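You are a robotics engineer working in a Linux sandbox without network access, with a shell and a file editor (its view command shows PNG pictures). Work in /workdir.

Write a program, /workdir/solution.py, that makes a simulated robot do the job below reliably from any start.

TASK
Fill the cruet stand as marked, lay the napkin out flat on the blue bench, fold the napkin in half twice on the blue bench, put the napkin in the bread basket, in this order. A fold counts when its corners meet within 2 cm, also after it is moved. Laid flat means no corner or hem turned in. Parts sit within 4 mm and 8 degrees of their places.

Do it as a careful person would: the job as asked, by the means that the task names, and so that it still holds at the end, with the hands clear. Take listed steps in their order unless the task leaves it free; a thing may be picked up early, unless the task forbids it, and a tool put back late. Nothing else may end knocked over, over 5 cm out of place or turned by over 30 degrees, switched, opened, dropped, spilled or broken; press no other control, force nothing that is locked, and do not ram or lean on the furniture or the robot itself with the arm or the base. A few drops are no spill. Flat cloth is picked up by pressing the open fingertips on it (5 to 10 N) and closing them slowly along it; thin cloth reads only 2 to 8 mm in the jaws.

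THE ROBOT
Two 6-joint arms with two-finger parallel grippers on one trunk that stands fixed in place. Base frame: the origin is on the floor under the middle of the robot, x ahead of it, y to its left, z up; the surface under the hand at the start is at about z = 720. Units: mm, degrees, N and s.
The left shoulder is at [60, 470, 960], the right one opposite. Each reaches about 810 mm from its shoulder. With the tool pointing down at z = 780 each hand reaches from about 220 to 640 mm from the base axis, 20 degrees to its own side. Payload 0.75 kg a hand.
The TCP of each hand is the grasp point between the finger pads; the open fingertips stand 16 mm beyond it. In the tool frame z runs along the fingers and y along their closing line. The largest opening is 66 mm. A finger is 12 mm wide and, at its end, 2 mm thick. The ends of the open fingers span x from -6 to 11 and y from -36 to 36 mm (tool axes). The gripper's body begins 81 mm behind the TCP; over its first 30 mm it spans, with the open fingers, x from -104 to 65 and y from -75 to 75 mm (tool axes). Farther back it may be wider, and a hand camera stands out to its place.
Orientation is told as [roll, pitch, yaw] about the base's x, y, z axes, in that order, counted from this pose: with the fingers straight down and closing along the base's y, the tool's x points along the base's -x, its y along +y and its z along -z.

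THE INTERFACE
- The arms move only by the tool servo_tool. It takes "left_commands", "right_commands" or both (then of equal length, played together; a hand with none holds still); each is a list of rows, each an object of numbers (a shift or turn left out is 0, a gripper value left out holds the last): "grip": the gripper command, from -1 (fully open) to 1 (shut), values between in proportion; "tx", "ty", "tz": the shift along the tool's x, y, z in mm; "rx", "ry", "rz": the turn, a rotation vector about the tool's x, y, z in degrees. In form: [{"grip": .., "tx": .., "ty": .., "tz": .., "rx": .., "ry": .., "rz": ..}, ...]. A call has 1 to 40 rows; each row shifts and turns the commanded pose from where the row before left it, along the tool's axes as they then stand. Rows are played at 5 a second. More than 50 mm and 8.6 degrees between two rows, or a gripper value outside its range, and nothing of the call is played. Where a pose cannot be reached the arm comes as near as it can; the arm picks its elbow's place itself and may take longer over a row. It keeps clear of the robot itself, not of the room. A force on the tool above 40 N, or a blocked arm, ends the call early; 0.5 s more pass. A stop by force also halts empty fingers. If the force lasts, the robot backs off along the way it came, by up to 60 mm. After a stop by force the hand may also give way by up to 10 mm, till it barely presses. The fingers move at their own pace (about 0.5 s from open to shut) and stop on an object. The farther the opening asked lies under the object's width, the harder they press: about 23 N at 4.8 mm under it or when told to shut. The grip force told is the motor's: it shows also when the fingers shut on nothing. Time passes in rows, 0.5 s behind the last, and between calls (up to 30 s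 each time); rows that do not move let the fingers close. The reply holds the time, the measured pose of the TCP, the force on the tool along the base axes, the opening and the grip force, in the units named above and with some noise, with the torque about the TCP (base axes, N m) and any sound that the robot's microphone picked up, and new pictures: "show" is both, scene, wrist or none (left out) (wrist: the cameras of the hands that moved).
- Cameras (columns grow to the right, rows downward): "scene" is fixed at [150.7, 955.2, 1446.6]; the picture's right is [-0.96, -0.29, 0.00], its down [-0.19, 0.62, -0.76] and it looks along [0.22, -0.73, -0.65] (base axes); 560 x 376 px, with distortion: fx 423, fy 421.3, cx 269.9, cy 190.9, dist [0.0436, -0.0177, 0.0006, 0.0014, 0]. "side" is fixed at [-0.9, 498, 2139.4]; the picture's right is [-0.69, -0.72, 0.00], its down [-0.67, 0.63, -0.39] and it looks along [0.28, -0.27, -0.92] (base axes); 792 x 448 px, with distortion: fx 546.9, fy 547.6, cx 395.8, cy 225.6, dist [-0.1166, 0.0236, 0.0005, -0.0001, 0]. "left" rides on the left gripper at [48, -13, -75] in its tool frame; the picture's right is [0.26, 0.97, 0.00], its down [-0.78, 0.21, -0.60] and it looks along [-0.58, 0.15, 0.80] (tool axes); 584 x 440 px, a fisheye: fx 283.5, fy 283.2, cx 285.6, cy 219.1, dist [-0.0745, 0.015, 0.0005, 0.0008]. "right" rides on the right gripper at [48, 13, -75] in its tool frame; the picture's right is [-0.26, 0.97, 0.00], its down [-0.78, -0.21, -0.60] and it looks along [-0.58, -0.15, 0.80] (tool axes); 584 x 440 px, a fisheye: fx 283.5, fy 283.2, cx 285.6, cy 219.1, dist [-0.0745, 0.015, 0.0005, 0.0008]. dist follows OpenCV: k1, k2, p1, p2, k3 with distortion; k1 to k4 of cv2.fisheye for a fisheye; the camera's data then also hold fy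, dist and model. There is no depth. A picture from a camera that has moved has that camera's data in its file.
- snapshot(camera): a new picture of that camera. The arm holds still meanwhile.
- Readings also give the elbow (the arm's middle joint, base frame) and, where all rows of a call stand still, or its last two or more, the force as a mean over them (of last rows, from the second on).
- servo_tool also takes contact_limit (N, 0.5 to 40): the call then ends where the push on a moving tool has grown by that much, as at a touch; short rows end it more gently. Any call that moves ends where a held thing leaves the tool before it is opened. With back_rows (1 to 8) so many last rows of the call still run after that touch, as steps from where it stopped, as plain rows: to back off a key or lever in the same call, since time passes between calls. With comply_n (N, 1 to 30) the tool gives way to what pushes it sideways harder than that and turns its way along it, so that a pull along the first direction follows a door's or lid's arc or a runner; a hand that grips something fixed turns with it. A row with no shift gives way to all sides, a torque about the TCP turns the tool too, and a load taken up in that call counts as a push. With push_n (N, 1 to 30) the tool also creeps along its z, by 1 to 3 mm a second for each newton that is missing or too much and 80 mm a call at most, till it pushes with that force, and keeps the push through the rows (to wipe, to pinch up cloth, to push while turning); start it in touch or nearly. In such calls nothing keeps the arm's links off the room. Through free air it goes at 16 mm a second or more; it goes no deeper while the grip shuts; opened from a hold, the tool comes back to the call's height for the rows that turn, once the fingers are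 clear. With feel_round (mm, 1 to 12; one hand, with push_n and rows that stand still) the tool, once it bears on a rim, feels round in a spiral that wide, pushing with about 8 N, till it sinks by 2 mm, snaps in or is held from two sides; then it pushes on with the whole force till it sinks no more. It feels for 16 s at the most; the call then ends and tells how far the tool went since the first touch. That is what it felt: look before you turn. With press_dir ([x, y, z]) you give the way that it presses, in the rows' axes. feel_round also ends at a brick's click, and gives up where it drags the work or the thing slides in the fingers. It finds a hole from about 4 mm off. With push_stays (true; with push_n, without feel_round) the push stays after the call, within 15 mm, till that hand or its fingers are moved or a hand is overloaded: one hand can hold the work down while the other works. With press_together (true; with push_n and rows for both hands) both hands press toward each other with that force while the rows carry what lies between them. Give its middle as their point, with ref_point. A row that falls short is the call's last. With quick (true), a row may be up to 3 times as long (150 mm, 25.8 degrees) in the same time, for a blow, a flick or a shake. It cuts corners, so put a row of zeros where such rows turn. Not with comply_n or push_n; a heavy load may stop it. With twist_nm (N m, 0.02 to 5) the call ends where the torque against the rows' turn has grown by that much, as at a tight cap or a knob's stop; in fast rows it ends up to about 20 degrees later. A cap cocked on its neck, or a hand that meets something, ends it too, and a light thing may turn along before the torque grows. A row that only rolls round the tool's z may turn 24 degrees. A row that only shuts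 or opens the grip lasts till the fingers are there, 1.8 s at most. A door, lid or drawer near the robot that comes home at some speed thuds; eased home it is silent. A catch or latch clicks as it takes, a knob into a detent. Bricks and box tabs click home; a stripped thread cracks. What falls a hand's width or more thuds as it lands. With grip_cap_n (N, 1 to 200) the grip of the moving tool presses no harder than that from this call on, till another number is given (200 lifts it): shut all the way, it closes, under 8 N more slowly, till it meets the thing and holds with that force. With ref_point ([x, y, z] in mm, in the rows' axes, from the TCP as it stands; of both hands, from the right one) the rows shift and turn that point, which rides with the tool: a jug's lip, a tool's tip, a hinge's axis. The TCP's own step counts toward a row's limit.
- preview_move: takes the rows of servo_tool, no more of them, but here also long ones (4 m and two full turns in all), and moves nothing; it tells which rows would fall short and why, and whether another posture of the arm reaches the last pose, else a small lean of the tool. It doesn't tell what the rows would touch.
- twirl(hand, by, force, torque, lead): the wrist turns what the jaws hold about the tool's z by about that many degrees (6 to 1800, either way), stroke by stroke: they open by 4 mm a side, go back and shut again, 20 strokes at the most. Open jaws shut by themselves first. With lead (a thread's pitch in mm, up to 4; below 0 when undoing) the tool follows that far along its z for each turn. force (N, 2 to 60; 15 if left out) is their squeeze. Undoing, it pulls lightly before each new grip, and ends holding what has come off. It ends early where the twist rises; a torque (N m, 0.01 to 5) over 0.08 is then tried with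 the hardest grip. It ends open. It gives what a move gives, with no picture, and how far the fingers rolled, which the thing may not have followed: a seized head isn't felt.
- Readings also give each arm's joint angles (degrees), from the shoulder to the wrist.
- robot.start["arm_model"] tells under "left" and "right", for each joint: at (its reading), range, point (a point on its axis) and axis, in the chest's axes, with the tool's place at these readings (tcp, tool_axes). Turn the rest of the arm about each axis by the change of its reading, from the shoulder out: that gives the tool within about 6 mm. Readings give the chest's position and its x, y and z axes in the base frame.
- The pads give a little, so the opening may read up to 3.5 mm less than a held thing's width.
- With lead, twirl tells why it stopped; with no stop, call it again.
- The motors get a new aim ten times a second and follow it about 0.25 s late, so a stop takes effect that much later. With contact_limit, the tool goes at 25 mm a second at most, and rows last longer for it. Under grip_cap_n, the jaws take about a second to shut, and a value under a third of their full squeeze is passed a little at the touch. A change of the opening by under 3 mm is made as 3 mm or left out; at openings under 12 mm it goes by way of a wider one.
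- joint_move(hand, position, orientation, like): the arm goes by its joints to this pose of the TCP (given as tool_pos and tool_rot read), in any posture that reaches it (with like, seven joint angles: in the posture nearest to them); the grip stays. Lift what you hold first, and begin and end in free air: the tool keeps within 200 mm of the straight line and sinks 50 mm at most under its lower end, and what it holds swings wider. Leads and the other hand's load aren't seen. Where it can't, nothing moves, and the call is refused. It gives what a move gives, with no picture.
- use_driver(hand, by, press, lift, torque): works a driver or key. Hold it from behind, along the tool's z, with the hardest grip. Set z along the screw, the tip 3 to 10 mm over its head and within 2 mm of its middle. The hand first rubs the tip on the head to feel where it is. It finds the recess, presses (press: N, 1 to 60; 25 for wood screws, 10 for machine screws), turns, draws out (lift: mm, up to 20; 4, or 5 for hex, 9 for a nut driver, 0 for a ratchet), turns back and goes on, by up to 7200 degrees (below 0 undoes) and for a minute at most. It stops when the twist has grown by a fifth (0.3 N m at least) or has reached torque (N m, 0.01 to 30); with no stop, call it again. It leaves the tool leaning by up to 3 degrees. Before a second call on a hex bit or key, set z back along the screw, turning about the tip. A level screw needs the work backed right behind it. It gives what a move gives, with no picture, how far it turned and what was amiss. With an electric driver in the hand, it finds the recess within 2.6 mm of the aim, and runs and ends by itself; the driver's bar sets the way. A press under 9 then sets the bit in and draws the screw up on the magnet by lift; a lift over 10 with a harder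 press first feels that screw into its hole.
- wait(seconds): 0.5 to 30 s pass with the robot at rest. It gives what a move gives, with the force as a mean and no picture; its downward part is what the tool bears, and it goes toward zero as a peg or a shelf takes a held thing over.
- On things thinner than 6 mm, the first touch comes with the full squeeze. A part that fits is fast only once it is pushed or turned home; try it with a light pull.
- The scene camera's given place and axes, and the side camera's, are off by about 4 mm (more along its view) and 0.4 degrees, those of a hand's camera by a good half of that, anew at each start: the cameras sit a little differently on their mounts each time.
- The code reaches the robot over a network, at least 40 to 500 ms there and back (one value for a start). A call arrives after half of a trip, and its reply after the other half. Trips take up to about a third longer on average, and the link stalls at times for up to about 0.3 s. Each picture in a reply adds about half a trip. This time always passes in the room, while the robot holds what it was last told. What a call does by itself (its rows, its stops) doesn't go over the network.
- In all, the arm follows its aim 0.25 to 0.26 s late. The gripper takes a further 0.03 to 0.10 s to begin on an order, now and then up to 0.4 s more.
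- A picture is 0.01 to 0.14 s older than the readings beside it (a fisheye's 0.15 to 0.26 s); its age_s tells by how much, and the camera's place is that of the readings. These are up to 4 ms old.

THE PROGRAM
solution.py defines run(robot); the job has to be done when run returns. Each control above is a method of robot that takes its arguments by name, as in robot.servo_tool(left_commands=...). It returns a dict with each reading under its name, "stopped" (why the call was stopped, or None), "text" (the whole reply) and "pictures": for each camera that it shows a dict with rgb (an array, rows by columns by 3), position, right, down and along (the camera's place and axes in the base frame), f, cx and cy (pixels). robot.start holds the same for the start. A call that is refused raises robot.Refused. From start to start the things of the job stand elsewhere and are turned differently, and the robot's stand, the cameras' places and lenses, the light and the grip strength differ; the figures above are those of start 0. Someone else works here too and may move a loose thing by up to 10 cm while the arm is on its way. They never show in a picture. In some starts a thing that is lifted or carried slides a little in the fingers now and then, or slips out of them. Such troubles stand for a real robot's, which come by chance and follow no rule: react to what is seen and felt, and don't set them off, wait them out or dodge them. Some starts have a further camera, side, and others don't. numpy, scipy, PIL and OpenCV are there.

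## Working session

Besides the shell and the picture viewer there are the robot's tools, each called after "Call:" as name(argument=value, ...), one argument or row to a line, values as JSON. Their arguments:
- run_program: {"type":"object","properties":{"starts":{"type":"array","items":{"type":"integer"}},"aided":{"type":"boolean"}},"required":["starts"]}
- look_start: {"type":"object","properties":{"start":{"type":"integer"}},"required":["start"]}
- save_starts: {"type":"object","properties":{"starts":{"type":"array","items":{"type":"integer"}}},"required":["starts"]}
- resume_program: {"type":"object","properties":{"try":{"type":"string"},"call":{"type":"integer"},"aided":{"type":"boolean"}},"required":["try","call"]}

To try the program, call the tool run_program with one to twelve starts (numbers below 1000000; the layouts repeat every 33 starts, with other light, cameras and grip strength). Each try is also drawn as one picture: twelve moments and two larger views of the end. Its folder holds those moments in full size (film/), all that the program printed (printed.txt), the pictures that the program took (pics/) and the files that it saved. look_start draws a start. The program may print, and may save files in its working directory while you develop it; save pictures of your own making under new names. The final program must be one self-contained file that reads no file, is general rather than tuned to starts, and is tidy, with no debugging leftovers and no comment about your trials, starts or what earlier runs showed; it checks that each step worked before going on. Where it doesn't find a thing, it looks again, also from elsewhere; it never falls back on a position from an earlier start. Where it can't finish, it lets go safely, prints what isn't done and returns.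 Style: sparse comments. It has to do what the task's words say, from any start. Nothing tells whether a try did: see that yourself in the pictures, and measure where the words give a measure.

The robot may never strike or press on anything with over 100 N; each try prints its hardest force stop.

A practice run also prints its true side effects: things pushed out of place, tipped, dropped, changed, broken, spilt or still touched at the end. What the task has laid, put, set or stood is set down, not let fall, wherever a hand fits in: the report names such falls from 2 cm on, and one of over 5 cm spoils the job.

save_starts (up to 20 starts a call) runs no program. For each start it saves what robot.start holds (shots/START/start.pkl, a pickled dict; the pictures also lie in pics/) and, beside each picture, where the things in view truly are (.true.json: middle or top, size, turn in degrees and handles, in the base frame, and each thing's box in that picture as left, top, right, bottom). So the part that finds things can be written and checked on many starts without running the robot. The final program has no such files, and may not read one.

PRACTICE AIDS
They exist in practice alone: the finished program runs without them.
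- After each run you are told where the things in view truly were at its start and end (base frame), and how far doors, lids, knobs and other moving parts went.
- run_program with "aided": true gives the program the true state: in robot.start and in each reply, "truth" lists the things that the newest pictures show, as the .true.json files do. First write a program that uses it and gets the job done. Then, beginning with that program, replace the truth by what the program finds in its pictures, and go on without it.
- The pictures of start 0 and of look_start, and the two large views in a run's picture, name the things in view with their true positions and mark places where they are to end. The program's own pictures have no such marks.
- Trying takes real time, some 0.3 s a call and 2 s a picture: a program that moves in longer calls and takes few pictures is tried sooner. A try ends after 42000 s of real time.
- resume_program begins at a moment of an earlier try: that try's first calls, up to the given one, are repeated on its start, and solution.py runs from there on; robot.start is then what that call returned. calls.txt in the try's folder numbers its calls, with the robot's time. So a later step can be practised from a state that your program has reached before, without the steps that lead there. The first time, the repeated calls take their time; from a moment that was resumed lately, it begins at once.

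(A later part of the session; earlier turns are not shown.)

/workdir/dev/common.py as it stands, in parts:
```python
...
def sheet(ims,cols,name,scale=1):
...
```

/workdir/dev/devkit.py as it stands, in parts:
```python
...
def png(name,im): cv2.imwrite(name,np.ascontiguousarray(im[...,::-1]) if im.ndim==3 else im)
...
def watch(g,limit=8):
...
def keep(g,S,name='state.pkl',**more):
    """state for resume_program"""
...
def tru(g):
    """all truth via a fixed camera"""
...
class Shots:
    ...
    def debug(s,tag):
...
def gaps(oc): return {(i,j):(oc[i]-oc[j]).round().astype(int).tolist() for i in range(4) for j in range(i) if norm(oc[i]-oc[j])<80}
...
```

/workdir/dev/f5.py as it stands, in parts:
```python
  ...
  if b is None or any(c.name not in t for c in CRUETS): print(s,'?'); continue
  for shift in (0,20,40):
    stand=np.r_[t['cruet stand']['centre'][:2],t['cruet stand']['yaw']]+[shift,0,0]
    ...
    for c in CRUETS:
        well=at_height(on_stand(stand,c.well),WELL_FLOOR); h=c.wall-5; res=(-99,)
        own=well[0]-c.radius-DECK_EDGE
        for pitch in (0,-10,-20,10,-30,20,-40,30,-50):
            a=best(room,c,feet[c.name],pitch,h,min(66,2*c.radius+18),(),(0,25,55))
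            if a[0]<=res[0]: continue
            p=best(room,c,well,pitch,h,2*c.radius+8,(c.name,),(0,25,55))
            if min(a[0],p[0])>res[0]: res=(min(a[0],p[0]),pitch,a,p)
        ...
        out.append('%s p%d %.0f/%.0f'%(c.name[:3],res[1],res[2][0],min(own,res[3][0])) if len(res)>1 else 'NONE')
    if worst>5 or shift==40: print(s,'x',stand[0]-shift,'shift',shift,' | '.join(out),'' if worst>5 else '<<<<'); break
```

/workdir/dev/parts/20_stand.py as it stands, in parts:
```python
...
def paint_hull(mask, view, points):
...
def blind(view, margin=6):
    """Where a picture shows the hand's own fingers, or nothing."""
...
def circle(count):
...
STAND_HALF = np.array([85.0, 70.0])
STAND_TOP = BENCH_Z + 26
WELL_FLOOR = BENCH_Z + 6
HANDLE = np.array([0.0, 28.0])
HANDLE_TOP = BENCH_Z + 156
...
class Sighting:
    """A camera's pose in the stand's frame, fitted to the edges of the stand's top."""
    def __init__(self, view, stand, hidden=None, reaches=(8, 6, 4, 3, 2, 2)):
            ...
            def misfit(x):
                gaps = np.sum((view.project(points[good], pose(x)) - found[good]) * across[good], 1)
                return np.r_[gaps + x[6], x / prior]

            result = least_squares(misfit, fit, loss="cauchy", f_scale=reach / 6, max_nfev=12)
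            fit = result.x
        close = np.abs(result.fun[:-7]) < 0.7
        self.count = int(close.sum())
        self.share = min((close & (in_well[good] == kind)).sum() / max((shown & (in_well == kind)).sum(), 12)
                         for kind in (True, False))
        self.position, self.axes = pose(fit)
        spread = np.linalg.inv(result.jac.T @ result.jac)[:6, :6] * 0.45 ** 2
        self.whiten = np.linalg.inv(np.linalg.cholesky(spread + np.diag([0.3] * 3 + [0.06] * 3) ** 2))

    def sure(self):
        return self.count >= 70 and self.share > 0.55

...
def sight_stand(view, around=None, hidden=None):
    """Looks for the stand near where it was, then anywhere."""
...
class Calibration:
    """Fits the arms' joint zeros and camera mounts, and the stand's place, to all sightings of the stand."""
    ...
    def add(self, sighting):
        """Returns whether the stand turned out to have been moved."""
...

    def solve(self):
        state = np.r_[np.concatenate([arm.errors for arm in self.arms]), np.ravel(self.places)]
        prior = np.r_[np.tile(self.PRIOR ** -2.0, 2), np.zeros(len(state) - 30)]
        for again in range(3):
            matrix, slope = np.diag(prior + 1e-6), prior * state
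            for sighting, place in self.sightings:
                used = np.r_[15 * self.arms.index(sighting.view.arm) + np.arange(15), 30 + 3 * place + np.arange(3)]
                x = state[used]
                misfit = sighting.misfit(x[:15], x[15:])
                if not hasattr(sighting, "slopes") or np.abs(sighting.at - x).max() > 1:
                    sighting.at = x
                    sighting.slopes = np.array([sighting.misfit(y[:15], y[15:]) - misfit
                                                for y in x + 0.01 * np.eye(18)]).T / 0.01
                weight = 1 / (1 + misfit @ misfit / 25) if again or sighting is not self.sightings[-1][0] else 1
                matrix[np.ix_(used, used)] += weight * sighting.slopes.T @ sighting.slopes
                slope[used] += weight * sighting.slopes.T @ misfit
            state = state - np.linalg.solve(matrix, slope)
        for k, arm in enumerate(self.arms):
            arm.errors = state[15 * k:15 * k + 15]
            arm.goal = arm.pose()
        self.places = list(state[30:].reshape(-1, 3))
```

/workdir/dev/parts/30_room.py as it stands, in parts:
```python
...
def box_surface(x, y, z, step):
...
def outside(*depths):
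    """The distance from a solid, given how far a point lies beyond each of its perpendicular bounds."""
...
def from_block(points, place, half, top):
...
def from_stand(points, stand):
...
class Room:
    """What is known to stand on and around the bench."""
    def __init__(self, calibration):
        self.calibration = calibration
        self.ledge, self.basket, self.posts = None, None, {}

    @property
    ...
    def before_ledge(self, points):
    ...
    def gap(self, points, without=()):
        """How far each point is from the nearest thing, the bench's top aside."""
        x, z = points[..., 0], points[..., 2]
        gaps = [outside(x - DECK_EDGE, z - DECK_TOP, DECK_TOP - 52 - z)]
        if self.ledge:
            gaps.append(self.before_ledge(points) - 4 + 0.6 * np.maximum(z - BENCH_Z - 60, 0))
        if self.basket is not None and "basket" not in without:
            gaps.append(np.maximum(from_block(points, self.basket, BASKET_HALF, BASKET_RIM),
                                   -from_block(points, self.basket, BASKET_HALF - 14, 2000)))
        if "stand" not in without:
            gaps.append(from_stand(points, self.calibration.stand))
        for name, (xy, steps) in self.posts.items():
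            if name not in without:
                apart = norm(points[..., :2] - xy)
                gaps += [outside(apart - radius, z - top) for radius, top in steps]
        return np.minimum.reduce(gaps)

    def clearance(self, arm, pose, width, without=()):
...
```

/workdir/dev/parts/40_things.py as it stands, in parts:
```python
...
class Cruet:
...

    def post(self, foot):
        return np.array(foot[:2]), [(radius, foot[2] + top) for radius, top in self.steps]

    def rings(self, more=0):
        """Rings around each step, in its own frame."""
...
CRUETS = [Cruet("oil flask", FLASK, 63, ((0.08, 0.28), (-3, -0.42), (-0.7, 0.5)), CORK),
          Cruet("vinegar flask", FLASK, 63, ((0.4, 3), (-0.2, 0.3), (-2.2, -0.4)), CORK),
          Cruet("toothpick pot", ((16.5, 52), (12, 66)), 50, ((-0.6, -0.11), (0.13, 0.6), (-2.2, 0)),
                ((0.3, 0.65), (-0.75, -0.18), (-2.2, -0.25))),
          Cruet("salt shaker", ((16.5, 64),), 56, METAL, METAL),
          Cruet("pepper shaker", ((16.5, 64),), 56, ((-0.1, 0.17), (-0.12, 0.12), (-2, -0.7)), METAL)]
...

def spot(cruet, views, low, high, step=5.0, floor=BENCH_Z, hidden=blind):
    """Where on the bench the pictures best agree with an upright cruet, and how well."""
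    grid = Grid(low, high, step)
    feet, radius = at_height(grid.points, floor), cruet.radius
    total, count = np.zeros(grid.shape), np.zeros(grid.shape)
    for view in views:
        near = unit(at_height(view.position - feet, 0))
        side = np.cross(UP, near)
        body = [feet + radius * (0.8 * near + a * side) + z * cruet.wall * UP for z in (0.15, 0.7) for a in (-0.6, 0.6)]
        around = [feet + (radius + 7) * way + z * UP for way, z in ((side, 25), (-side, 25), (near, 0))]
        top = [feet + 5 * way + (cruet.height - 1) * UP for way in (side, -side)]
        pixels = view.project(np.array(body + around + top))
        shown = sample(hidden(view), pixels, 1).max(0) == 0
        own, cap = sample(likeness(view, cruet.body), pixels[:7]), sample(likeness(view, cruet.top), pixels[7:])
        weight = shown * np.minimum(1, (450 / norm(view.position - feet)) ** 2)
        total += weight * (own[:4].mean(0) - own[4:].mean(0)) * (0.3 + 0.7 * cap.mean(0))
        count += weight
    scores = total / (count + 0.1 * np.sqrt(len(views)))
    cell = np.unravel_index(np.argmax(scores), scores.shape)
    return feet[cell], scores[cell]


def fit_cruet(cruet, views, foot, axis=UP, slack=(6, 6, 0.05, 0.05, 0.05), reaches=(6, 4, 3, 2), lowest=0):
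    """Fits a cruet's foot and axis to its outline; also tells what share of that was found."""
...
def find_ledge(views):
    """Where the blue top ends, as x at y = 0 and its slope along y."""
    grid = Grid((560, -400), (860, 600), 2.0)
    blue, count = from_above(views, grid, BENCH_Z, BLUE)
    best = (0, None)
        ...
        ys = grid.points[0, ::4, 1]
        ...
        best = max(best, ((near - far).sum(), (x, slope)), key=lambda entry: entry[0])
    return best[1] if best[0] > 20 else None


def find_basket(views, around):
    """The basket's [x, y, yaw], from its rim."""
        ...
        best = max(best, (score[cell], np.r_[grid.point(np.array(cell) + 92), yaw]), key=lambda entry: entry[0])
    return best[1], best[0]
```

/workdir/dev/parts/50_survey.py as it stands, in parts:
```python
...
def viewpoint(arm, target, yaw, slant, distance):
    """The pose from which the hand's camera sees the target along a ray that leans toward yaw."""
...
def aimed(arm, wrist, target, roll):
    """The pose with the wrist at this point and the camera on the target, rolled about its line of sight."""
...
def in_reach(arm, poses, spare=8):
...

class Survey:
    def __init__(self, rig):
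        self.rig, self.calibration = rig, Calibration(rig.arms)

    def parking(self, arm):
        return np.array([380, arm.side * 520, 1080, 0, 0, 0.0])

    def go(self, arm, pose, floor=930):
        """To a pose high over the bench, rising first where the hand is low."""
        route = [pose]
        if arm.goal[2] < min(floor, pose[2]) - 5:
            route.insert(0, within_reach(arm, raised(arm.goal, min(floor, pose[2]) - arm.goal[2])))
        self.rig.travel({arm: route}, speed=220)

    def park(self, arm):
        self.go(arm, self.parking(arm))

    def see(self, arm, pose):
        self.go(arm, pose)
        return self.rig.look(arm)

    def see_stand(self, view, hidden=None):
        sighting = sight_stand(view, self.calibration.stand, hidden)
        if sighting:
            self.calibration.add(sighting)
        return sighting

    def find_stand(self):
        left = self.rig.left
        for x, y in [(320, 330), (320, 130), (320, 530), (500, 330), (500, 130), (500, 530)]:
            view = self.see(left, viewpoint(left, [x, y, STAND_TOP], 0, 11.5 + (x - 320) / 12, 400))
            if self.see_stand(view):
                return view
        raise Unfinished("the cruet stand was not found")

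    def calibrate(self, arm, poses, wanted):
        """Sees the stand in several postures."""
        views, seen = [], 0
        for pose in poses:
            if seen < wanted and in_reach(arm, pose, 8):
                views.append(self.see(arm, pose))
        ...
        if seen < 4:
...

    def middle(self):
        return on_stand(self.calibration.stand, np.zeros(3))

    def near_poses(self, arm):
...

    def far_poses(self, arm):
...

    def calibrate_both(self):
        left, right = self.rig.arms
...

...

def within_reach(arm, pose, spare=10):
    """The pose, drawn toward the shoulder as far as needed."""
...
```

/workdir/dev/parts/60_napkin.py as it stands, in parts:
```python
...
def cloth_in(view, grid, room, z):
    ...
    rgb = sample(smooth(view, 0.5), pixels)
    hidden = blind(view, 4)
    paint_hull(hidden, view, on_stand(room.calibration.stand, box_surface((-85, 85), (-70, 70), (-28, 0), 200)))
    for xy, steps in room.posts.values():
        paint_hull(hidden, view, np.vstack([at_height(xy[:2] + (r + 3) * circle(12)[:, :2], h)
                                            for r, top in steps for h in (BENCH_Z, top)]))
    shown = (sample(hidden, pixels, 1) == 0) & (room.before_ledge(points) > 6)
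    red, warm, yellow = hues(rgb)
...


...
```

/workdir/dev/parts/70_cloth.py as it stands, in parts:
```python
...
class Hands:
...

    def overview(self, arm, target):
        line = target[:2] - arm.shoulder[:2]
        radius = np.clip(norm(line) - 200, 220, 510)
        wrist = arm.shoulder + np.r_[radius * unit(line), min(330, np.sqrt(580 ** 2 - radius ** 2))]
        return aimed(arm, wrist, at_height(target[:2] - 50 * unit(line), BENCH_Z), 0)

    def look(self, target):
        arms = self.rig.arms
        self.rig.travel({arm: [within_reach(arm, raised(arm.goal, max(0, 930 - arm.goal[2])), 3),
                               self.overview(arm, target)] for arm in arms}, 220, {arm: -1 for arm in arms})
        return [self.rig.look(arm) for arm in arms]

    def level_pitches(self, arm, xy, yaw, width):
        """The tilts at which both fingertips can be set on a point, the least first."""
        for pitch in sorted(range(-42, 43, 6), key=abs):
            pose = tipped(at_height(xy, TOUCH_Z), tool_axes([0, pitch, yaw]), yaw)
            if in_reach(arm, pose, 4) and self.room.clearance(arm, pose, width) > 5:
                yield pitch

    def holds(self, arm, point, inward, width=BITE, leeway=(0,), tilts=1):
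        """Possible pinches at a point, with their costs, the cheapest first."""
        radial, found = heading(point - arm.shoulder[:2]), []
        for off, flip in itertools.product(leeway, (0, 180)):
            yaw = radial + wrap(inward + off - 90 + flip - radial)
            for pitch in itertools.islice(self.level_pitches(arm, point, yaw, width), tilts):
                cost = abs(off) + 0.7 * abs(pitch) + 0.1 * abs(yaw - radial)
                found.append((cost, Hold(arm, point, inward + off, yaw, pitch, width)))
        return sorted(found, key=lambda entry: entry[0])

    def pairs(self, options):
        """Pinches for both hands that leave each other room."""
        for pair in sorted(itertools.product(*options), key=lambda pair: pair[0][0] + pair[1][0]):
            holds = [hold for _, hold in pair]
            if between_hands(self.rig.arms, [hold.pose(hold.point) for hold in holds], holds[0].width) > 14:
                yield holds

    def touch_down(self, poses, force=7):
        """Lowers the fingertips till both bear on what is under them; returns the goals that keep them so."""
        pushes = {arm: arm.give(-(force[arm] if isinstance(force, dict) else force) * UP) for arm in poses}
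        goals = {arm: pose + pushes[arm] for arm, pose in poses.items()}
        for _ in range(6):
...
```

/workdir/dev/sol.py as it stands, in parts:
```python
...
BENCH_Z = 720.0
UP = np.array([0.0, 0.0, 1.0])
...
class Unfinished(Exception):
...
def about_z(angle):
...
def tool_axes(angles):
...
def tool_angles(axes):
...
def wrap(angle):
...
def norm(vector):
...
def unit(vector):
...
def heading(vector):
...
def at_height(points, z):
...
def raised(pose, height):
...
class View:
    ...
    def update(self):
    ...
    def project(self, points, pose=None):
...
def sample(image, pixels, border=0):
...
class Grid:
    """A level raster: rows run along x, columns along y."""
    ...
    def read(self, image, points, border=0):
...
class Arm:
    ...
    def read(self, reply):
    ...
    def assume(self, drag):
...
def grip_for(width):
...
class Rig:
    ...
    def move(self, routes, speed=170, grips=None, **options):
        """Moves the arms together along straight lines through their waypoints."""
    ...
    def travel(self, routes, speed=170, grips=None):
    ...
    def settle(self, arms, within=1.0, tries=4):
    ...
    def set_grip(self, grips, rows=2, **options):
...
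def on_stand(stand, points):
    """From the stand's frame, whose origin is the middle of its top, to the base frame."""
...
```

```bash
cd /workdir/dev; python3 - <<'P'
s=open('f5.py').read()
s=s.replace("for shift in (0,20,40):","for shift in (np.clip(238-min(on_stand(np.r_[t['cruet stand']['centre'][:2],t['cruet stand']['yaw']],c.well)[0] for c in CRUETS),0,42).round(),):")
s=s.replace("h=c.wall-5","h=c.wall-1").replace("(0,-10,-20,10,-30,20,-40,30,-50)","(-20,-30,-10,-5,0,-40,10,-50,20)").replace("(c.name,),(0,25,55))","(c.name,),(6,25,55))")
s=s.replace("if worst>5 or shift==40:","if worst<=6:").replace("if worst<=6: print","if worst<=5.5: print")
open('f5.py','w').write(s)
P
time python3 f5.py
```

```text
2 x 279.0 shift 0.0 oil p-20 9/8 | vin p-20 9/12 | too p10 9/4 | sal p-20 9/8 | pep p-20 9/8 <<<<
7 x 279.0 shift 6.0 oil p-20 9/29 | vin p-20 9/11 | too p-20 9/2 | sal p-50 9/0 | pep p-20 9/8 <<<<
11 x 263.0 shift 12.0 oil p-20 8/11 | vin p-20 9/9 | too p-5 9/3 | sal p-20 9/8 | pep p-20 9/8 <<<<
16 x 264.0 shift 27.0 oil p-20 9/15 | vin p-20 9/16 | too p-5 9/5 | sal p-20 9/10 | pep p-10 9/7 <<<<
20 x 289.0 shift 0.0 oil p-20 9/15 | vin p-20 9/10 | too p-20 9/7 | sal p-20 3/9 | pep p-20 9/8 <<<<
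21 x 289.0 shift 1.0 oil p-20 9/14 | vin p-20 9/16 | too p-5 9/3 | sal p-20 9/9 | pep p-20 9/8 <<<<
23 x 240.0 shift 34.0 oil p-20 9/27 | vin p-20 9/15 | too p10 8/5 | sal p-20 7/8 | pep p-20 9/8 
29 x 267.0 shift 10.0 oil p-20 9/11 | vin p-20 9/10 | too p10 9/4 | sal p-20 9/8 | pep p-20 9/8 <<<<
real	0m7.450s
user	0m7.461s
sys	0m0.058s
```

```bash
cd /workdir/dev; python3 - <<'P'
p='parts/30_room.py'; s=open(p).read()
s=s.replace('''        self.ledge, self.basket, self.posts = None, None, {}
''','''        self.ledge, self.basket, self.loose, self.seated = None, None, {}, []

    @property
    def stand(self):
        return self.calibration.stand

    def seat(self, cruet):
        return at_height(on_stand(self.stand, cruet.well), WELL_FLOOR)

    def feet(self):
        return {**self.loose, **{cruet: self.seat(cruet) for cruet in self.seated}}

    def hidden(self, view, margin=6, but=None):
        """Where a picture shows fingers or cruets."""
        mask = blind(view, margin)
        for cruet, foot in self.feet().items():
            for rings in cruet.rings(2) if cruet is not but else ():
                points = rings + foot
                points[:, 2] = np.maximum(points[:, 2], STAND_TOP if cruet in self.seated else 0)
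                paint_hull(mask, view, points)
        return mask
''')
s=s.replace('''            gaps.append(from_stand(points, self.calibration.stand))
        for name, (xy, steps) in self.posts.items():
            if name not in without:
                apart = norm(points[..., :2] - xy)
                gaps += [outside(apart - radius, z - top) for radius, top in steps]
''','''            gaps.append(from_stand(points, self.stand))
        for cruet, foot in self.feet().items():
            if cruet not in without:
                apart = norm(points[..., :2] - foot[:2])
                gaps += [outside(apart - radius, z - foot[2] - top) for radius, top in cruet.steps]
''')
open(p,'w').write(s)
p='parts/60_napkin.py'; s=open(p).read()
s=s.replace('''    hidden = blind(view, 4)
    paint_hull(hidden, view, on_stand(room.calibration.stand, box_surface((-85, 85), (-70, 70), (-28, 0), 200)))
    for xy, steps in room.posts.values():
        paint_hull(hidden, view, np.vstack([at_height(xy[:2] + (r + 3) * circle(12)[:, :2], h)
                                            for r, top in steps for h in (BENCH_Z, top)]))
''','''    hidden = room.hidden(view, 4)
    paint_hull(hidden, view, on_stand(room.stand, box_surface((-85, 85), (-70, 70), (-26, 0), 200)))
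''')
open(p,'w').write(s)
p='parts/20_stand.py'; s=open(p).read()
s=s.replace('''        self.share = min((close & (in_well[good] == kind)).sum() / max((shown & (in_well == kind)).sum(), 12)
                         for kind in (True, False))
''','''        self.share = min(((close & (in_well[good] == kind)).sum() + 6) / ((shown & (in_well == kind)).sum() + 6)
                         for kind in (True, False))
''')
s=s.replace("return self.count >= 70 and self.share > 0.55","return self.count >= 55 and self.share > 0.58")
s=s.replace('''    def solve(self):
        state =''','''    def forget(self, arm):
        self.sightings = [entry for entry in self.sightings if entry[0].view.arm is not arm]
        self.solve()

    def solve(self):
        state =''')
open(p,'w').write(s)
p='parts/40_things.py'; s=open(p).read()
s=s.replace('''    def post(self, foot):
        return np.array(foot[:2]), [(radius, foot[2] + top) for radius, top in self.steps]

''','')
s=s.replace('''def spot(cruet, views, low, high, step=5.0, floor=BENCH_Z, hidden=blind):
    """Where on the bench the pictures best agree with an upright cruet, and how well."""
    grid = Grid(low, high, step)
    feet, radius = at_height(grid.points, floor), cruet.radius
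    total, count = np.zeros(grid.shape), np.zeros(grid.shape)
''','''def upright_scores(cruet, views, feet):
    """How well the colours in the pictures agree with the cruet standing at each of these places."""
    radius, total, count = cruet.radius, 0, 0
''')
s=s.replace("shown = sample(hidden(view), pixels, 1).max(0) == 0","shown = sample(blind(view), pixels, 1).max(0) == 0")
s=s.replace('''    scores = total / (count + 0.1 * np.sqrt(len(views)))
    cell = np.unravel_index(np.argmax(scores), scores.shape)
    return feet[cell], scores[cell]
''','''    return total / (count + 0.1 * np.sqrt(len(views)))


def spot(cruet, views, room, low, high, step=5.0):
    """Where the cruet stands on the bench, or None."""
    feet = at_height(Grid(low, high, step).points, BENCH_Z)
    scores = upright_scores(cruet, views, feet)
    scores *= ((room.before_ledge(feet) > cruet.radius - 8) & (feet[..., 0] > room.front)
               & (from_block(feet, room.stand, STAND_HALF, STAND_TOP) > cruet.radius - 8))
    best, found = 0.06, None
    for _ in range(3):
        cell = np.unravel_index(np.argmax(scores), scores.shape)
        if scores[cell] > 0.1:
            near = sorted(views, key=lambda view: norm(view.position - feet[cell]))[:7]
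            foot, _, share = fit_cruet(cruet, near, feet[cell])
            if share > 0.5 and scores[cell] * share ** 2 > best:
                best, found = scores[cell] * share ** 2, foot
        scores[norm(feet - feet[cell]) < 30] = 0
    return found
''')
s=s.replace("    return best[1], best[0]\n","    return best[1]\n")
open(p,'w').write(s)

p='parts/50_survey.py'; s=open(p).read()
i=s.index('class Survey:'); j=s.index('    def middle(self):'); k=s.index('    def calibrate_both'); m=s.index('def within_reach')
s=s[:i]+'''class Survey:
    """Finds the things and calibrates the arms on the stand."""

    def __init__(self, rig):
        self.rig, self.calibration = rig, Calibration(rig.arms)
        self.room = Room(self.calibration)

    def parking(self, arm):
        return np.array([380, arm.side * 520, 1080, 0, 0, 0.0])

    def go(self, arm, pose, floor=930):
        """To a pose high over the bench, rising first where the hand is low."""
        route = [pose]
        if arm.goal[2] < min(floor, pose[2]) - 5:
            route.insert(0, within_reach(arm, raised(arm.goal, min(floor, pose[2]) - arm.goal[2]), 3))
        self.rig.travel({arm: route}, speed=220)

    def park(self, arm):
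        self.go(arm, self.parking(arm))

    def see(self, arm, pose):
        self.go(arm, pose)
        return self.rig.look(arm)

    def see_stand(self, view):
        sighting = sight_stand(view, self.room.stand, self.room.hidden(view))
        if sighting:
            self.calibration.add(sighting)
        return sighting

    def find_stand(self):
        left = self.rig.left
        places = [(320, 330), (320, 130), (320, 530), (500, 330), (500, 130), (500, 530)]
        for x, y in ([] if self.room.stand is None else [np.maximum(self.room.stand[:2], (300, 0))]) + places:
            view = self.see(left, within_reach(left, viewpoint(left, [x, y, STAND_TOP], 0, 11.5 + (x - 320) / 12, 400)))
            if self.see_stand(view):
                return view
        raise Unfinished("the cruet stand was not found")

    def calibrate(self, arm, poses, wanted):
        """Sees the stand in several postures."""
        views, seen = [], 0
        for pose in poses:
            if seen < wanted and in_reach(arm, pose, 8):
                views.append(self.see(arm, pose))
                seen += self.see_stand(views[-1]) is not None
        if seen < 4:
            raise Unfinished("the %s hand could not see the cruet stand" % arm.name)
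        return views

'''+s[j:k]+'''    def overview(self, arm, target):
        line = target[:2] - arm.shoulder[:2]
        radius = np.clip(norm(line) - 200, 220, 510)
        wrist = arm.shoulder + np.r_[radius * unit(line), min(330, np.sqrt(580 ** 2 - radius ** 2))]
        return aimed(arm, wrist, at_height(target[:2] - 50 * unit(line), BENCH_Z), 0)

    def sweep(self, shift=0):
        """Pictures of the bench around the stand."""
        left, views = self.rig.left, []
        for x, across, yaw in [(400, 160, 30), (560, 130, 0), (620, -130, -15), (450, -170, -45)]:
            target = [x - shift / 2, self.room.stand[1] + across + np.sign(across) * shift, BENCH_Z]
            pose = viewpoint(left, target, yaw + shift / 4, 28, 400)
            views.append(self.see(left, within_reach(left, np.r_[max(pose[0], 290), pose[1:]])))
        return views

    def see_basket(self):
        right, room = self.rig.right, self.room
        views = []
        for target in ([] if room.basket is None else [room.basket[:2]]) + [
                np.array([x, room.stand[1] + across]) for x, across in ((380, -580), (420, -440), (360, -720))]:
            views.append(self.see(right, self.overview(right, target)))
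            found = find_basket(views[-2:], target)
            if found is not None:
                room.basket = found
                return views
        raise Unfinished("the bread basket was not found")

    def begin(self):
        """Calibrates both arms and finds the stand, the ledge and the basket; returns the left hand's pictures."""
        (left, right), room = self.rig.arms, self.room
        self.park(right)
        views = [self.find_stand()]
        views += self.calibrate(left, self.near_poses(left), 7)
        for _ in range(3):
            places = len(self.calibration.places)
            self.park(left)
            self.calibrate(right, self.far_poses(right), 6)
            self.park(right)
            views.append(self.find_stand())
            if len(self.calibration.places) == places:
                break
            self.calibration.forget(right)
        views = [view.update() for view in views]
        for shift in (0, 80):
            views += self.sweep(shift)
            room.ledge = room.ledge or find_ledge(views[-4:] + self.see_basket())
            if room.ledge:
                self.park(right)
                return views
        raise Unfinished("the end of the bench was not found")


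'''+s[m:]
open(p,'w').write(s)
p='parts/70_cloth.py'; s=open(p).read()
i=s.index('    def overview'); j=s.index('    def look(self, target)')
s=s[:i]+s[j:]; s=s.replace("self.overview(arm, target)","self.survey.overview(arm, target)")
open(p,'w').write(s)
P
cat > parts/55_fill.py <<'P'


# ---------------------------------------------------------------- filling the stand

PITCHES = (-20, -30, -10, -5, 0, -40, 10, -50, 20)
LEEWAY = 42.0  # how far the stand or the basket may be slid in all


class Dropped(Exception):
    pass


class Filler:
    def __init__(self, rig, survey):
        self.rig, self.survey, self.room, self.arm = rig, survey, survey.room, rig.left
        self.held = self.foot = self.axis = None  # the cruet in the hand, and its place in the tool frame
        self.slid = np.zeros(2)

    def search(self, views):
        room = self.room
        for shift in (None, 80, 0, 160):
            if shift is not None:
                self.survey.find_stand()
                views = self.survey.sweep(shift) + self.survey.sweep(-60)
            for cruet in CRUETS:
                if cruet not in room.feet() and views:
                    foot = spot(cruet, views, room, (170, room.stand[1] - 470), (800, room.stand[1] + 470))
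                    if foot is not None:
                        room.loose[cruet] = foot
            if len(room.feet()) == len(CRUETS):
                return

    def load(self, pose):
        axes = tool_axes(pose[3:])
        frame = axes @ Rotation.align_vectors([self.axis], [UP])[0].as_matrix()
        return np.vstack(self.held.rings()) @ frame.T + pose[:3] + axes @ self.foot

    def clear(self, poses, width, margin):
        return all(in_reach(self.arm, pose, 2) and self.room.clearance(self.arm, pose, width) > margin
                   and (not self.held or self.room.gap(self.load(pose)).min() > margin) for pose in poses)

    def glide(self, goal, width=None, speed=170):
        """Up, across and down, as low as the things on the way allow."""
        arm = self.arm
        for level in range(int(max(arm.goal[2], goal[2])), 1040, 20) or [max(arm.goal[2], goal[2])]:
            ends = [within_reach(arm, raised(pose, max(0, level - pose[2])), 3) for pose in (arm.goal, goal)]
            steps = int(max(norm(ends[1][:3] - ends[0][:3]) / 25, norm(ends[1][3:] - ends[0][3:]) / 10)) + 2
            if self.clear(np.linspace(*ends, steps), max(arm.width, width or 0), 16):
                break
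        self.go(ends[:1], 120)
        self.go([ends[1], goal], speed, width)

    def go(self, route, speed, width=None, **options):
        stopped = self.rig.move({self.arm: route}, speed, width and {self.arm: grip_for(width)}, **options)
        if self.held and self.arm.width < 2 * self.held.radius - 8:
            raise Dropped()
        if stopped:
            raise Unfinished("the left arm was stopped on its way: " + stopped)

    def best_turn(self, pose, width, rises, without=(), enough=7):
        """The pose turned about the upright so that it has the most room, and that room."""
        arm, best = self.arm, (-99, pose)
        radial = heading(pose[:2] - arm.shoulder[:2])
        for yaw in sorted(range(-160, 161, 10), key=abs):
            turned = np.r_[(pose[:3] - self.pivot) @ about_z(radial + yaw - pose[5]).T + self.pivot, pose[3:5], radial + yaw]
            if best[0] < enough and in_reach(arm, [turned, raised(turned, 70)], 5):
                room = 99
                for rise in rises:
                    if room > best[0]:
                        room = min(room, self.room.clearance(arm, raised(turned, rise), width, without))
                best = max(best, (room, turned), key=lambda entry: entry[0])
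        return best

    def grasp_at(self, cruet, foot, pitch):
        self.pivot = foot
        return self.best_turn(np.r_[foot + (cruet.wall - 1) * UP, 0, pitch, 0], opening(cruet), (0, 25, 55))

    def release_at(self, cruet, pose, foot):
        self.pivot = foot
        return self.best_turn(pose, 2 * cruet.radius + 8, (5, 25, 55), (cruet,))

    def plan(self, cruet, target):
        """The grasp that leaves the most room both where the cruet stands and at the target, and that room."""
        best = (-99, None)
        for pitch in PITCHES:
            room, grasp = self.grasp_at(cruet, self.room.loose[cruet], pitch) if best[0] < 6 else (-99, None)
            if room > best[0]:
                pose = np.r_[target + (cruet.wall - 1) * UP, 0, pitch, 0]
                best = max(best, (min(room, self.release_at(cruet, pose, target)[0]), grasp), key=lambda entry: entry[0])
        return best

    def look_at(self, foot, yaw):
        for distance, slant in itertools.product(range(250, 451, 25), (26, 34, 42, 50)):
            pose = viewpoint(self.arm, foot + 30 * UP, yaw, slant, distance)
            if in_reach(self.arm, pose, 6) and self.clear([pose], 66, 25):
                self.glide(pose, 66, 220)
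                return self.rig.look(self.arm)
        return self.survey.see(self.arm, self.survey.overview(self.arm, foot))

    def check(self, cruet, yaw):
        """Looks at a cruet from near by, and at its neighbours; returns whether they are where they were thought."""
        room = self.room
        view = self.look_at(room.loose[cruet], yaw)
        same = True
        for other, foot in list(room.loose.items()):
            if other is cruet or norm(foot - room.loose.get(cruet, foot)) < 200 and shows(view, room, other):
                found = spot(other, [view], room, foot[:2] - 12, foot[:2] + 13, 3)
                if found is None:
                    same = False
                    del room.loose[other]
                elif other is cruet:
                    room.loose[other] = found
                print("check", other.name, None if found is None else found - foot)
        return same

    def note_held(self, view, slack):
        """Measures how the cruet sits in the fingers."""
        position, axes = view.tool
        foot, axis, share = fit_cruet(self.held, [view], position + axes @ self.foot, axes @ self.axis, slack,
                                      (24, 16, 10, 6, 4, 3) if slack[0] > 3 else (6, 4, 3))
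        print("held", round(share, 2), axes.T @ (foot - position) - self.foot, np.degrees(axes.T @ axis - self.axis))
        self.debug(view, self.held, foot, axis)
        if share > 0.5:
            self.foot, self.axis = axes.T @ (foot - position), axes.T @ axis
        return share > 0.5

    def pick(self, cruet, grasp):
        rig, arm = self.rig, self.arm
        self.glide(raised(grasp, cruet.height - cruet.wall + 28), opening(cruet))
        rig.settle([arm], 2, 2)
        self.go([grasp], 70)
        rig.settle([arm], 1.5, 3)
        rig.set_grip({arm: 1}, 5)
        print("width", arm.width, arm.pose() - grasp)
        foot = self.room.loose.pop(cruet)
        if not -5 < arm.width - 2 * cruet.radius < 2:
            self.let_go(66, 90)
            return False
        position, axes = arm.frame()
        self.held, self.foot, self.axis = cruet, axes.T @ (foot - position) * [1, 0, 1], axes.T @ UP
        self.note_held(rig.look(arm), (4, 4, 1, 1, 1))
        self.go([raised(arm.goal, 15)], 50)
        return True

    def let_go(self, width, rise):
        self.held = None
        self.rig.set_grip({self.arm: grip_for(width)}, 4)
        self.go([within_reach(self.arm, raised(self.arm.goal, rise), 2)], 70)

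    def upright_over(self, foot, pose):
        """The pose nearest to this one in which the held cruet stands upright at a place."""
        axes = tool_axes(pose[3:])
        axes = Rotation.align_vectors([UP], [axes @ self.axis])[0].as_matrix() @ axes
        angles = tool_angles(axes)
        return np.r_[foot - axes @ self.foot, angles[:2], pose[5] + wrap(angles[2] - pose[5])]

    def aim(self, slack):
        """From one picture, where the well's middle is in the arm's own reckoning; None if the stand is elsewhere."""
        view = self.rig.look(self.arm)
        self.note_held(view, slack)
        hidden = self.room.hidden(view, 4)
        for rings in self.load(self.arm.pose()).reshape(-1, 24, 3):
            paint_hull(hidden, view, rings + 2.5 * unit(rings - rings.mean(0)))
        sighting = Sighting(view, self.room.stand, hidden, (16, 12, 8, 5, 3, 2, 2))
        print("aim", sighting.count, round(sighting.share, 2))
        if not sighting.sure():
            return None
        well = view.position + view.axes @ sighting.axes.T @ (self.held.well - sighting.position)
        print("   well", well - on_stand(self.room.stand, self.held.well))
        return well

    def insert(self):
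        """Lowers the held cruet into its well; returns whether it got to the bottom."""
        rig, arm, cruet = self.rig, self.arm, self.held
        seat = self.room.seat(cruet)
        room, pose = self.release_at(cruet, self.upright_over(seat, arm.goal), seat)
        print("place", round(room, 1), pose)
        if room < 0:
            return False
        self.glide(raised(pose, 50), speed=150)
        well = self.aim((4, 4, 8, 4, 4))
        for attempt in range(5):
            if well is None:
                return False
            for _ in range(3):
                self.go([self.upright_over(well + 4 * UP, pose)], 50)
                rig.settle([arm], 0.7, 4)
                seen = self.aim((2, 2, 2, 1, 1))
                well = well if seen is None else seen
                off = (arm.pose() - self.upright_over(well, pose))[:3]
                print("off", off)
                if norm(off[:2]) < 0.9:
                    break
            goal = self.upright_over(well - 7 * UP, pose)
            self.go([goal], 25, pressing=True)
            print("in", arm.pose() - goal)
            if arm.pose()[2] > goal[2] + 4.5 and attempt > 1:
                rig.set_grip({arm: 1}, 3, push_n=8, feel_round=4, press_dir=list(-arm.frame()[1][2]))
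                print(rig.reply["text"][:300])
                goal = arm.goal = arm.pose() if arm.pose()[2] < goal[2] + 4.5 else goal
                arm.assume(0)
            if arm.pose()[2] < goal[2] + 4.5:
                goal = np.r_[arm.pose()[:2], self.upright_over(well - (STAND_TOP - WELL_FLOOR - 3) * UP, pose)[2:]]
                self.go([goal], 30, pressing=True)
                print("down", arm.pose() - goal)
                if arm.pose()[2] < goal[2] + 6:
                    self.let_go(2 * cruet.radius + 9, cruet.height - cruet.wall + 30)
                    return True
            self.go([self.upright_over(well + 10 * UP, pose)], 40)
            well = self.aim((4, 4, 8, 4, 4))
        return False

    def free_spot(self):
        """A place on the bench with room all round, in easy reach."""
        feet = at_height(Grid((300, 100), (560, 640), 20).points, BENCH_Z).reshape(-1, 3)
        feet = feet[feet[:, 1] > self.room.basket[1] + 490]
        feet = feet[feet[:, 1] < self.room.basket[1] + 760]
        costs = 0.15 * np.abs(norm(feet - self.arm.shoulder) - 480) - np.minimum(self.room.gap(feet + 10 * UP), 120)
        return feet[np.argmin(costs)]

    def set_down(self):
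        cruet, foot = self.held, self.free_spot()
        pose = self.release_at(cruet, self.upright_over(foot, self.arm.goal), foot)[1]
        self.glide(raised(pose, 30), speed=150)
        self.note_held(self.rig.look(self.arm), (4, 4, 8, 4, 4))
        self.go([self.upright_over(foot - 2 * UP, pose)], 30, pressing=True)
        self.let_go(opening(cruet), cruet.height - cruet.wall + 30)
        self.room.loose[cruet] = foot

    def slide_stand(self, shift):
        """Draws the stand along the bench by its ring, within the leeway."""
        rig, arm, room = self.rig, self.arm, self.room
        ring = at_height(on_stand(room.stand, np.r_[HANDLE, 0]), HANDLE_TOP - 8)
        rim = on_stand(room.stand, box_surface((-85, 85), (-70, 70), (0, 0), 15))
        for share in np.linspace(1, 0, 21):
            step = np.r_[share * shift, 0]
            if norm(self.slid + step[:2]) <= LEEWAY and room.gap(rim + step, ["stand"] + room.seated).min() > 8:
                break
        if norm(step) < 8:
            return
        radial = heading(ring - arm.shoulder)
        pose = np.r_[ring, 0, 0, radial + (room.stand[2] - radial) % 180 - 90]
        self.glide(raised(pose, 45), 24)
        self.go([pose], 60)
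        rig.settle([arm], 1.5, 3)
        rig.set_grip({arm: 1}, 4)
        print("ring", arm.width, step)
        before = room.stand[:2].copy()
        if 1.5 < arm.width < 12:
            self.go([pose + np.r_[step + 2 * UP, 0, 0, 0]], 35, pressing=True)
            self.go([raised(arm.pose(), -1)], 35, pressing=True)
        self.let_go(24, 60)
        self.survey.find_stand()
        if 1.5 < arm.width:
            self.slid += room.stand[:2] - before
        print("slid", self.slid)

    def make_way(self):
        """Draws the stand out from under the robot's deck, where that leaves the hand no room."""
        lack = 250 - min(self.room.seat(cruet)[0] for cruet in CRUETS if cruet not in self.room.seated)
        if lack > 8:
            self.slide_stand(np.array([min(lack, LEEWAY), 0]))

    def next_move(self):
        """The cruet to take next, its grasp, and whether it can go straight to its well."""
        room, plans = self.room, []
        for cruet in CRUETS:
            if cruet in room.loose:
                space, grasp = self.plan(cruet, room.seat(cruet))
                print("plan", cruet.name, round(space, 1), grasp)
                if space > 3.5:
                    return cruet, grasp, True
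                spare, other = self.plan(cruet, self.free_spot())
                if spare > 3.5 and norm(room.loose[cruet] - self.free_spot()) > 60 and cruet not in self.relayed:
                    return cruet, other, False
                plans += [(space, cruet, grasp)] if space > -1 else []
        return (*max(plans, key=lambda plan: plan[0])[1:], True) if plans else (None, None, False)

    def fill(self, views):
        room, self.relayed = self.room, []
        self.search(views)
        for _ in range(20):
            if len(room.seated) == len(CRUETS):
                return
            if len(room.feet()) < len(CRUETS):
                self.search([])
            self.make_way()
            cruet, grasp, direct = self.next_move()
            if cruet is None:
                break
            before = room.loose[cruet]
            try:
                if self.check(cruet, grasp[5]) and self.pick(cruet, grasp + np.r_[room.loose[cruet] - before, 0, 0, 0]):
                    if direct and self.insert():
                        room.seated.append(cruet)
                    else:
                        self.relayed += [] if direct else [cruet]
                        self.set_down()
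                        self.survey.find_stand()
            except Dropped:
                print("dropped", self.rig.reply["stopped"])
                self.let_go(66, 40)
        raise Unfinished("not in the cruet stand: " + ", ".join(c.name for c in CRUETS if c not in room.seated))


def opening(cruet):
    return min(66, 2 * cruet.radius + 18)


def shows(view, room, cruet):
    """Whether nothing known hides the cruet in this picture."""
    pixels = view.project(np.vstack(cruet.rings(8)) + room.loose[cruet])
    return sample(room.hidden(view, but=cruet), pixels, 1).max() == 0
P
./build.sh
python3 - <<'P'
s=open('devkit.py').read()
s+='''
class Pics:
    def __init__(s,limit=60): s.k=0; s.limit=limit
    def put(s,im):
        if s.k<s.limit: png('top%02d.png'%s.k,im)
        s.k+=1
    def held(s,view,c,foot,axis):
        im=view.rgb.copy(); fr=Rotation.align_vectors([axis],[UP])[0].as_matrix()
        for z in (0,c.wall/2):
            for p in view.project((c.radius*circle(36)+z*UP)@fr.T+foot): cv2.circle(im,tuple(np.clip(p,-999,999).round().astype(int).tolist()),1,(255,0,255),-1)
        s.put(im[:380,60:524])
def seated(g):
    Tr=tru(g); t=Tr['cruet stand']; out=[]
    for c in CRUETS:
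        if c.name not in Tr: out.append('?'); continue
        e=Tr[c.name]; d=np.array(e['centre'])-on_stand(np.r_[t['centre'][:2],t['yaw']],c.well)
        out.append('%s %.0f z%.0f t%d'%(c.name[:3],norm(d[:2]),e['foot_top_z'][0],e['tilt']))
    return ' | '.join(out)
import contextlib,io
@contextlib.contextmanager
def quiet(name='out.txt'):
    with open(name,'a',buffering=1) as f, contextlib.redirect_stdout(f): yield
'''
open('devkit.py','w').write(s)
P
cat > ../solution.py <<'P'
import sys; sys.path.insert(0,'/workdir/dev')
from devkit import *
def run(robot):
    g=Rig(robot); watch(g); S=Survey(g); L,R=g.arms; P=Pics(); F=Filler(g,S); F.debug=P.held; err=''
    with quiet():
        try: F.fill(S.begin())
        except Unfinished as e: err=str(e)
    T0=tru(g); keep(g,S,T0=T0,room=S.room); print(err,seated(g))
P
```

```text
(no output)
```

Call:
run_program(
  starts=[0,13],
  aided=true,
)

```text
start 0: the program ran to its end; ended at 595 s after 526 calls; force stops 0; side effects: cs oil broken; spilled 126 ml or g; something was spilt; picture: runs/054_start0/film.png
truly, at the start (base frame, mm): cruet stand middle [320.0, 361.0, 798.0], turned -67.0 degrees; oil flask middle [430.0, 620.0, 783.0], turned -153.0 degrees; vinegar flask middle [584.0, 507.0, 783.0], turned 114.0 degrees; salt shaker middle [603.0, 321.0, 752.0], turned -137.0 degrees; pepper shaker middle [499.0, 333.0, 752.0], turned 139.0 degrees; toothpick pot middle [489.0, 464.0, 753.0], turned 77.0 degrees; napkin middle [479.0, 103.0, 743.0], its own corners [[418.0, 142.0, 724.0], [473.0, 30.0, 730.0], [584.0, 75.0, 725.0], [467.0, 248.0, 722.0]], 25% lying open; blue bench top [440.0, 110.0, 720.0], turned -90.0 degrees; bread basket top [355.0, -210.0, 726.0],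 turned -90.0 degrees; bread basket middle [355.0, -210.0, 735.0], turned -90.0 degrees
truly, at the end (base frame, mm): cruet stand middle [336.0, 355.0, 798.0], turned -67.0 degrees; vinegar flask middle [379.0, 327.0, 791.0], turned -166.0 degrees; salt shaker middle [281.0, 393.0, 760.0], turned -178.0 degrees; pepper shaker middle [395.0, 543.0, 737.0], turned 80.0 degrees; toothpick pot middle [292.0, 337.0, 764.0], turned -164.0 degrees; napkin middle [479.0, 103.0, 743.0], its own corners [[418.0, 142.0, 724.0], [473.0, 30.0, 730.0], [584.0, 75.0, 725.0], [467.0, 248.0, 722.0]], 25% lying open; blue bench top [440.0, 110.0, 720.0], turned -90.0 degrees; bread basket top [355.0, -210.0, 726.0], turned -90.0 degrees
not in the cruet stand: pepper shaker oil 7955 z-60033 t69 | vin 1 z728 t0 | too 12 z732 t62 | sal 1 z728 t0 | pep 263 z720 t90

start 13: the program ran to its end; ended at 869 s after 707 calls; force stops 2, the hardest at 51 N; side effects: cs pepper is still touched; cs stand is still touched; cs salt does not stay where it was left; picture: runs/054_start13/film.png
truly, at the start (base frame, mm): cruet stand middle [234.0, 306.0, 798.0], turned -98.0 degrees; oil flask middle [539.0, 452.0, 783.0], turned 42.0 degrees; vinegar flask middle [414.0, 375.0, 783.0], turned 113.0 degrees; salt shaker middle [412.0, 523.0, 752.0], turned -50.0 degrees; pepper shaker middle [565.0, 165.0, 752.0], turned -130.0 degrees; toothpick pot middle [445.0, 262.0, 753.0], turned 147.0 degrees; napkin middle [377.0, 78.0, 740.0], its own corners [[325.0, 77.0, 730.0], [384.0, -19.0, 722.0], [369.0, 91.0, 768.0], [355.0, 195.0, 721.0]], 16% lying open; blue bench top [390.0, 60.0, 720.0], turned -90.0 degrees; bread basket top [305.0, -260.0, 726.0],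 turned -90.0 degrees; bread basket middle [305.0, -260.0, 735.0], turned -90.0 degrees; leaflet middle [764.0, 90.0, 903.0], turned -90.0 degrees
truly, at the end (base frame, mm): cruet stand middle [274.0, 304.0, 798.0], turned -99.0 degrees; oil flask middle [308.0, 342.0, 791.0], turned -38.0 degrees; vinegar flask middle [289.0, 228.0, 778.0], turned -158.0 degrees; salt shaker middle [244.0, 371.0, 768.0], turned -141.0 degrees; pepper shaker middle [238.0, 255.0, 769.0], turned -108.0 degrees; toothpick pot middle [424.0, 386.0, 737.0], turned 129.0 degrees; napkin middle [377.0, 78.0, 740.0], its own corners [[325.0, 77.0, 730.0], [384.0, -19.0, 722.0], [369.0, 91.0, 768.0], [355.0, 195.0, 721.0]], 16% lying open; blue bench top [390.0, 60.0, 720.0], turned -90.0 degrees; bread basket top [305.0, -260.0, 726.0], turned -90.0 degrees; bread basket middle [305.0, -260.0, 735.0], turned -90.0 degrees
the left arm was stopped on its way: stopped in row 2 (left hand): the force on the tool passed its limit at 42 N (the readings are from after the stop); the commanded pose is now the measured one oil 0 z728 t0 | vin 30 z718 t63 | too 201 z713 t90 | sal 7 z731 t15 | pep 8 z730 t40
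```

```bash
cd /workdir; head -70 runs/054_start0/out.txt | cut -c1-170; cat > dev/sh.py <<'P'
import sys,glob,cv2
from common import sheet
r,a,b,cols,sc=sys.argv[1],int(sys.argv[2]),int(sys.argv[3]),int(sys.argv[4]),float(sys.argv[5])
f=sorted(glob.glob('/workdir/runs/%s/top*.png'%r))[a:b]
ims=[]
for k,x in enumerate(f):
    im=cv2.imread(x); cv2.putText(im,str(a+k),(4,22),0,.8,(0,255,255),2); ims.append(im[...,::-1])
sheet(ims,min(len(f),cols),'/workdir/dev/o.png',sc)
P
cd dev; python3 sh.py 054_start0 0 12 4 0.75
```

```text
plan oil flask 8.5 [445.6 618.5 782.    0.  -20.   21.1]
check oil flask [-3.3  0.1 -0. ]
check toothpick pot [-3.3  2.4  0. ]
width 48.8 [ 0.   0.4  0.1  0.3 -0.1 -0.3]
held 0.89 [ 0.6 -0.6 -1.4] [-0.  -0.1  0. ]
place 17.4 [342.4 410.5 787.    0.2 -20.2 -41.7]
held 0.73 [ 9.3 -0.2 16.6] [10.2 -4.1 -2.6]
aim 109 0.98
   well [-0.7  0.3  0.2]
held 0.8 [-1.9 -0.1 -0.5] [-0.6 -1.3  0.2]
aim 106 1.0
   well [ 3.4 -2.3 -0.3]
off [-2.3 -0.5  5.4]
held 0.75 [ 0.2  1.  -0.4] [-0.9 -1.2  0.3]
aim 104 0.98
   well [ 5.  -3.1 -0.3]
off [-1.4 -0.5  3.6]
held 0.8 [ 1.9 -0.1 -0.4] [-1.  -0.5  0.3]
aim 103 1.0
   well [ 5.4 -3.2 -0.5]
off [-0.9  0.2  3.6]
in [ 0.1 -0.3  1.3 -0.  -0.1 -0.1]
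down [ 1.9 -1.4  8.6  0.1 -1.1 -0.3]
held 0.8 [1.8 1.8 5.8] [-13.3   5.9   4.2]
aim 113 0.97
   well [ 8.3 -5.2 -0.4]
held 0.73 [ 3.3  0.5 -0.4] [-3.4  0.   1.8]
aim 118 1.0
   well [ 8.  -4.9  0. ]
off [ 1.9 -1.7  3. ]
held 0.66 [ 5.8 -1.4 -0.6] [-5.8  2.6  3.8]
aim 121 0.99
   well [ 8.  -4.8  0.2]
off [ 7.3 -1.7  2.9]
held 0.68 [ 5.7 -0.7 -1.7] [-5.4  1.5  4.7]
aim 125 0.96
   well [ 7.7 -4.5  0.2]
off [ 6.1 -3.   3.6]
in [ 0.  -1.   1.   0.4  0.5 -0.5]
down [-0.4 -1.1  1.2 -0.4  0.1  0.3]
plan vinegar flask 8.5 [599.1 503.6 782.    0.  -20.    3.6]
check vinegar flask [-3.2  0.7 -0. ]
check salt shaker [-3.   3.6 -0. ]
width 49.0 [ 0.   0.7 -0.5  0.1 -0.2  0.1]
held 0.89 [ 0.7 -0.6  0.2] [ 0.4  0.1 -0.2]
place 11.3 [373.3 332.3 788.    0.3 -19.8  76.2]
held 0.39 [  1.3   1.  -13.4] [ 5.4  1.6 -1.6]
aim 137 0.99
   well [ 7.  -5.   0.8]
held 0.85 [3.5 0.  5.1] [-2.1 -0.2  0.8]
aim 121 1.0
   well [ 7.4 -5.3  0.7]
off [ 0.9  1.4 -1.5]
held 0.72 [2.9 0.3 6.8] [-0.2  0.2  0.1]
aim 129 0.99
   well [ 7.  -5.4  0.6]
off [ 0.2 -0.3 -2.8]
in [ 0.2 -0.1  0.9 -0.   0.1  0.1]
down [ 0.9 -0.   2.5 -0.1  0.1  0.1]
plan toothpick pot 9.0 [501.9 460.7 769.    0.  -20.   -1.2]
check toothpick pot [-1.7  1.9  0. ]
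check pepper shaker [-1.8  2.1  0. ]
width 0.0 [ 0.8 -1.6  1.   0.  -0.  -0.3]
plan toothpick pot 9.0 [459.7 383.6 769.    0.  -20.  -92.2]
check pepper shaker [-1.   1.3  0. ]
check toothpick pot [-0.4  0.7  0. ]
width 32.7 [-0.5 -0.4 -2.4  0.2  0.1 -0. ]
held 0.87 [-0.6  0.7  0.4] [-0.1 -0.6  0. ]
place 12.8 [304.8 342.5 772.8  -0.4 -20.   12.6]
held 0.87 [-0.7 -1.  -2.1] [ 2.6  0.3 -0.9]
```

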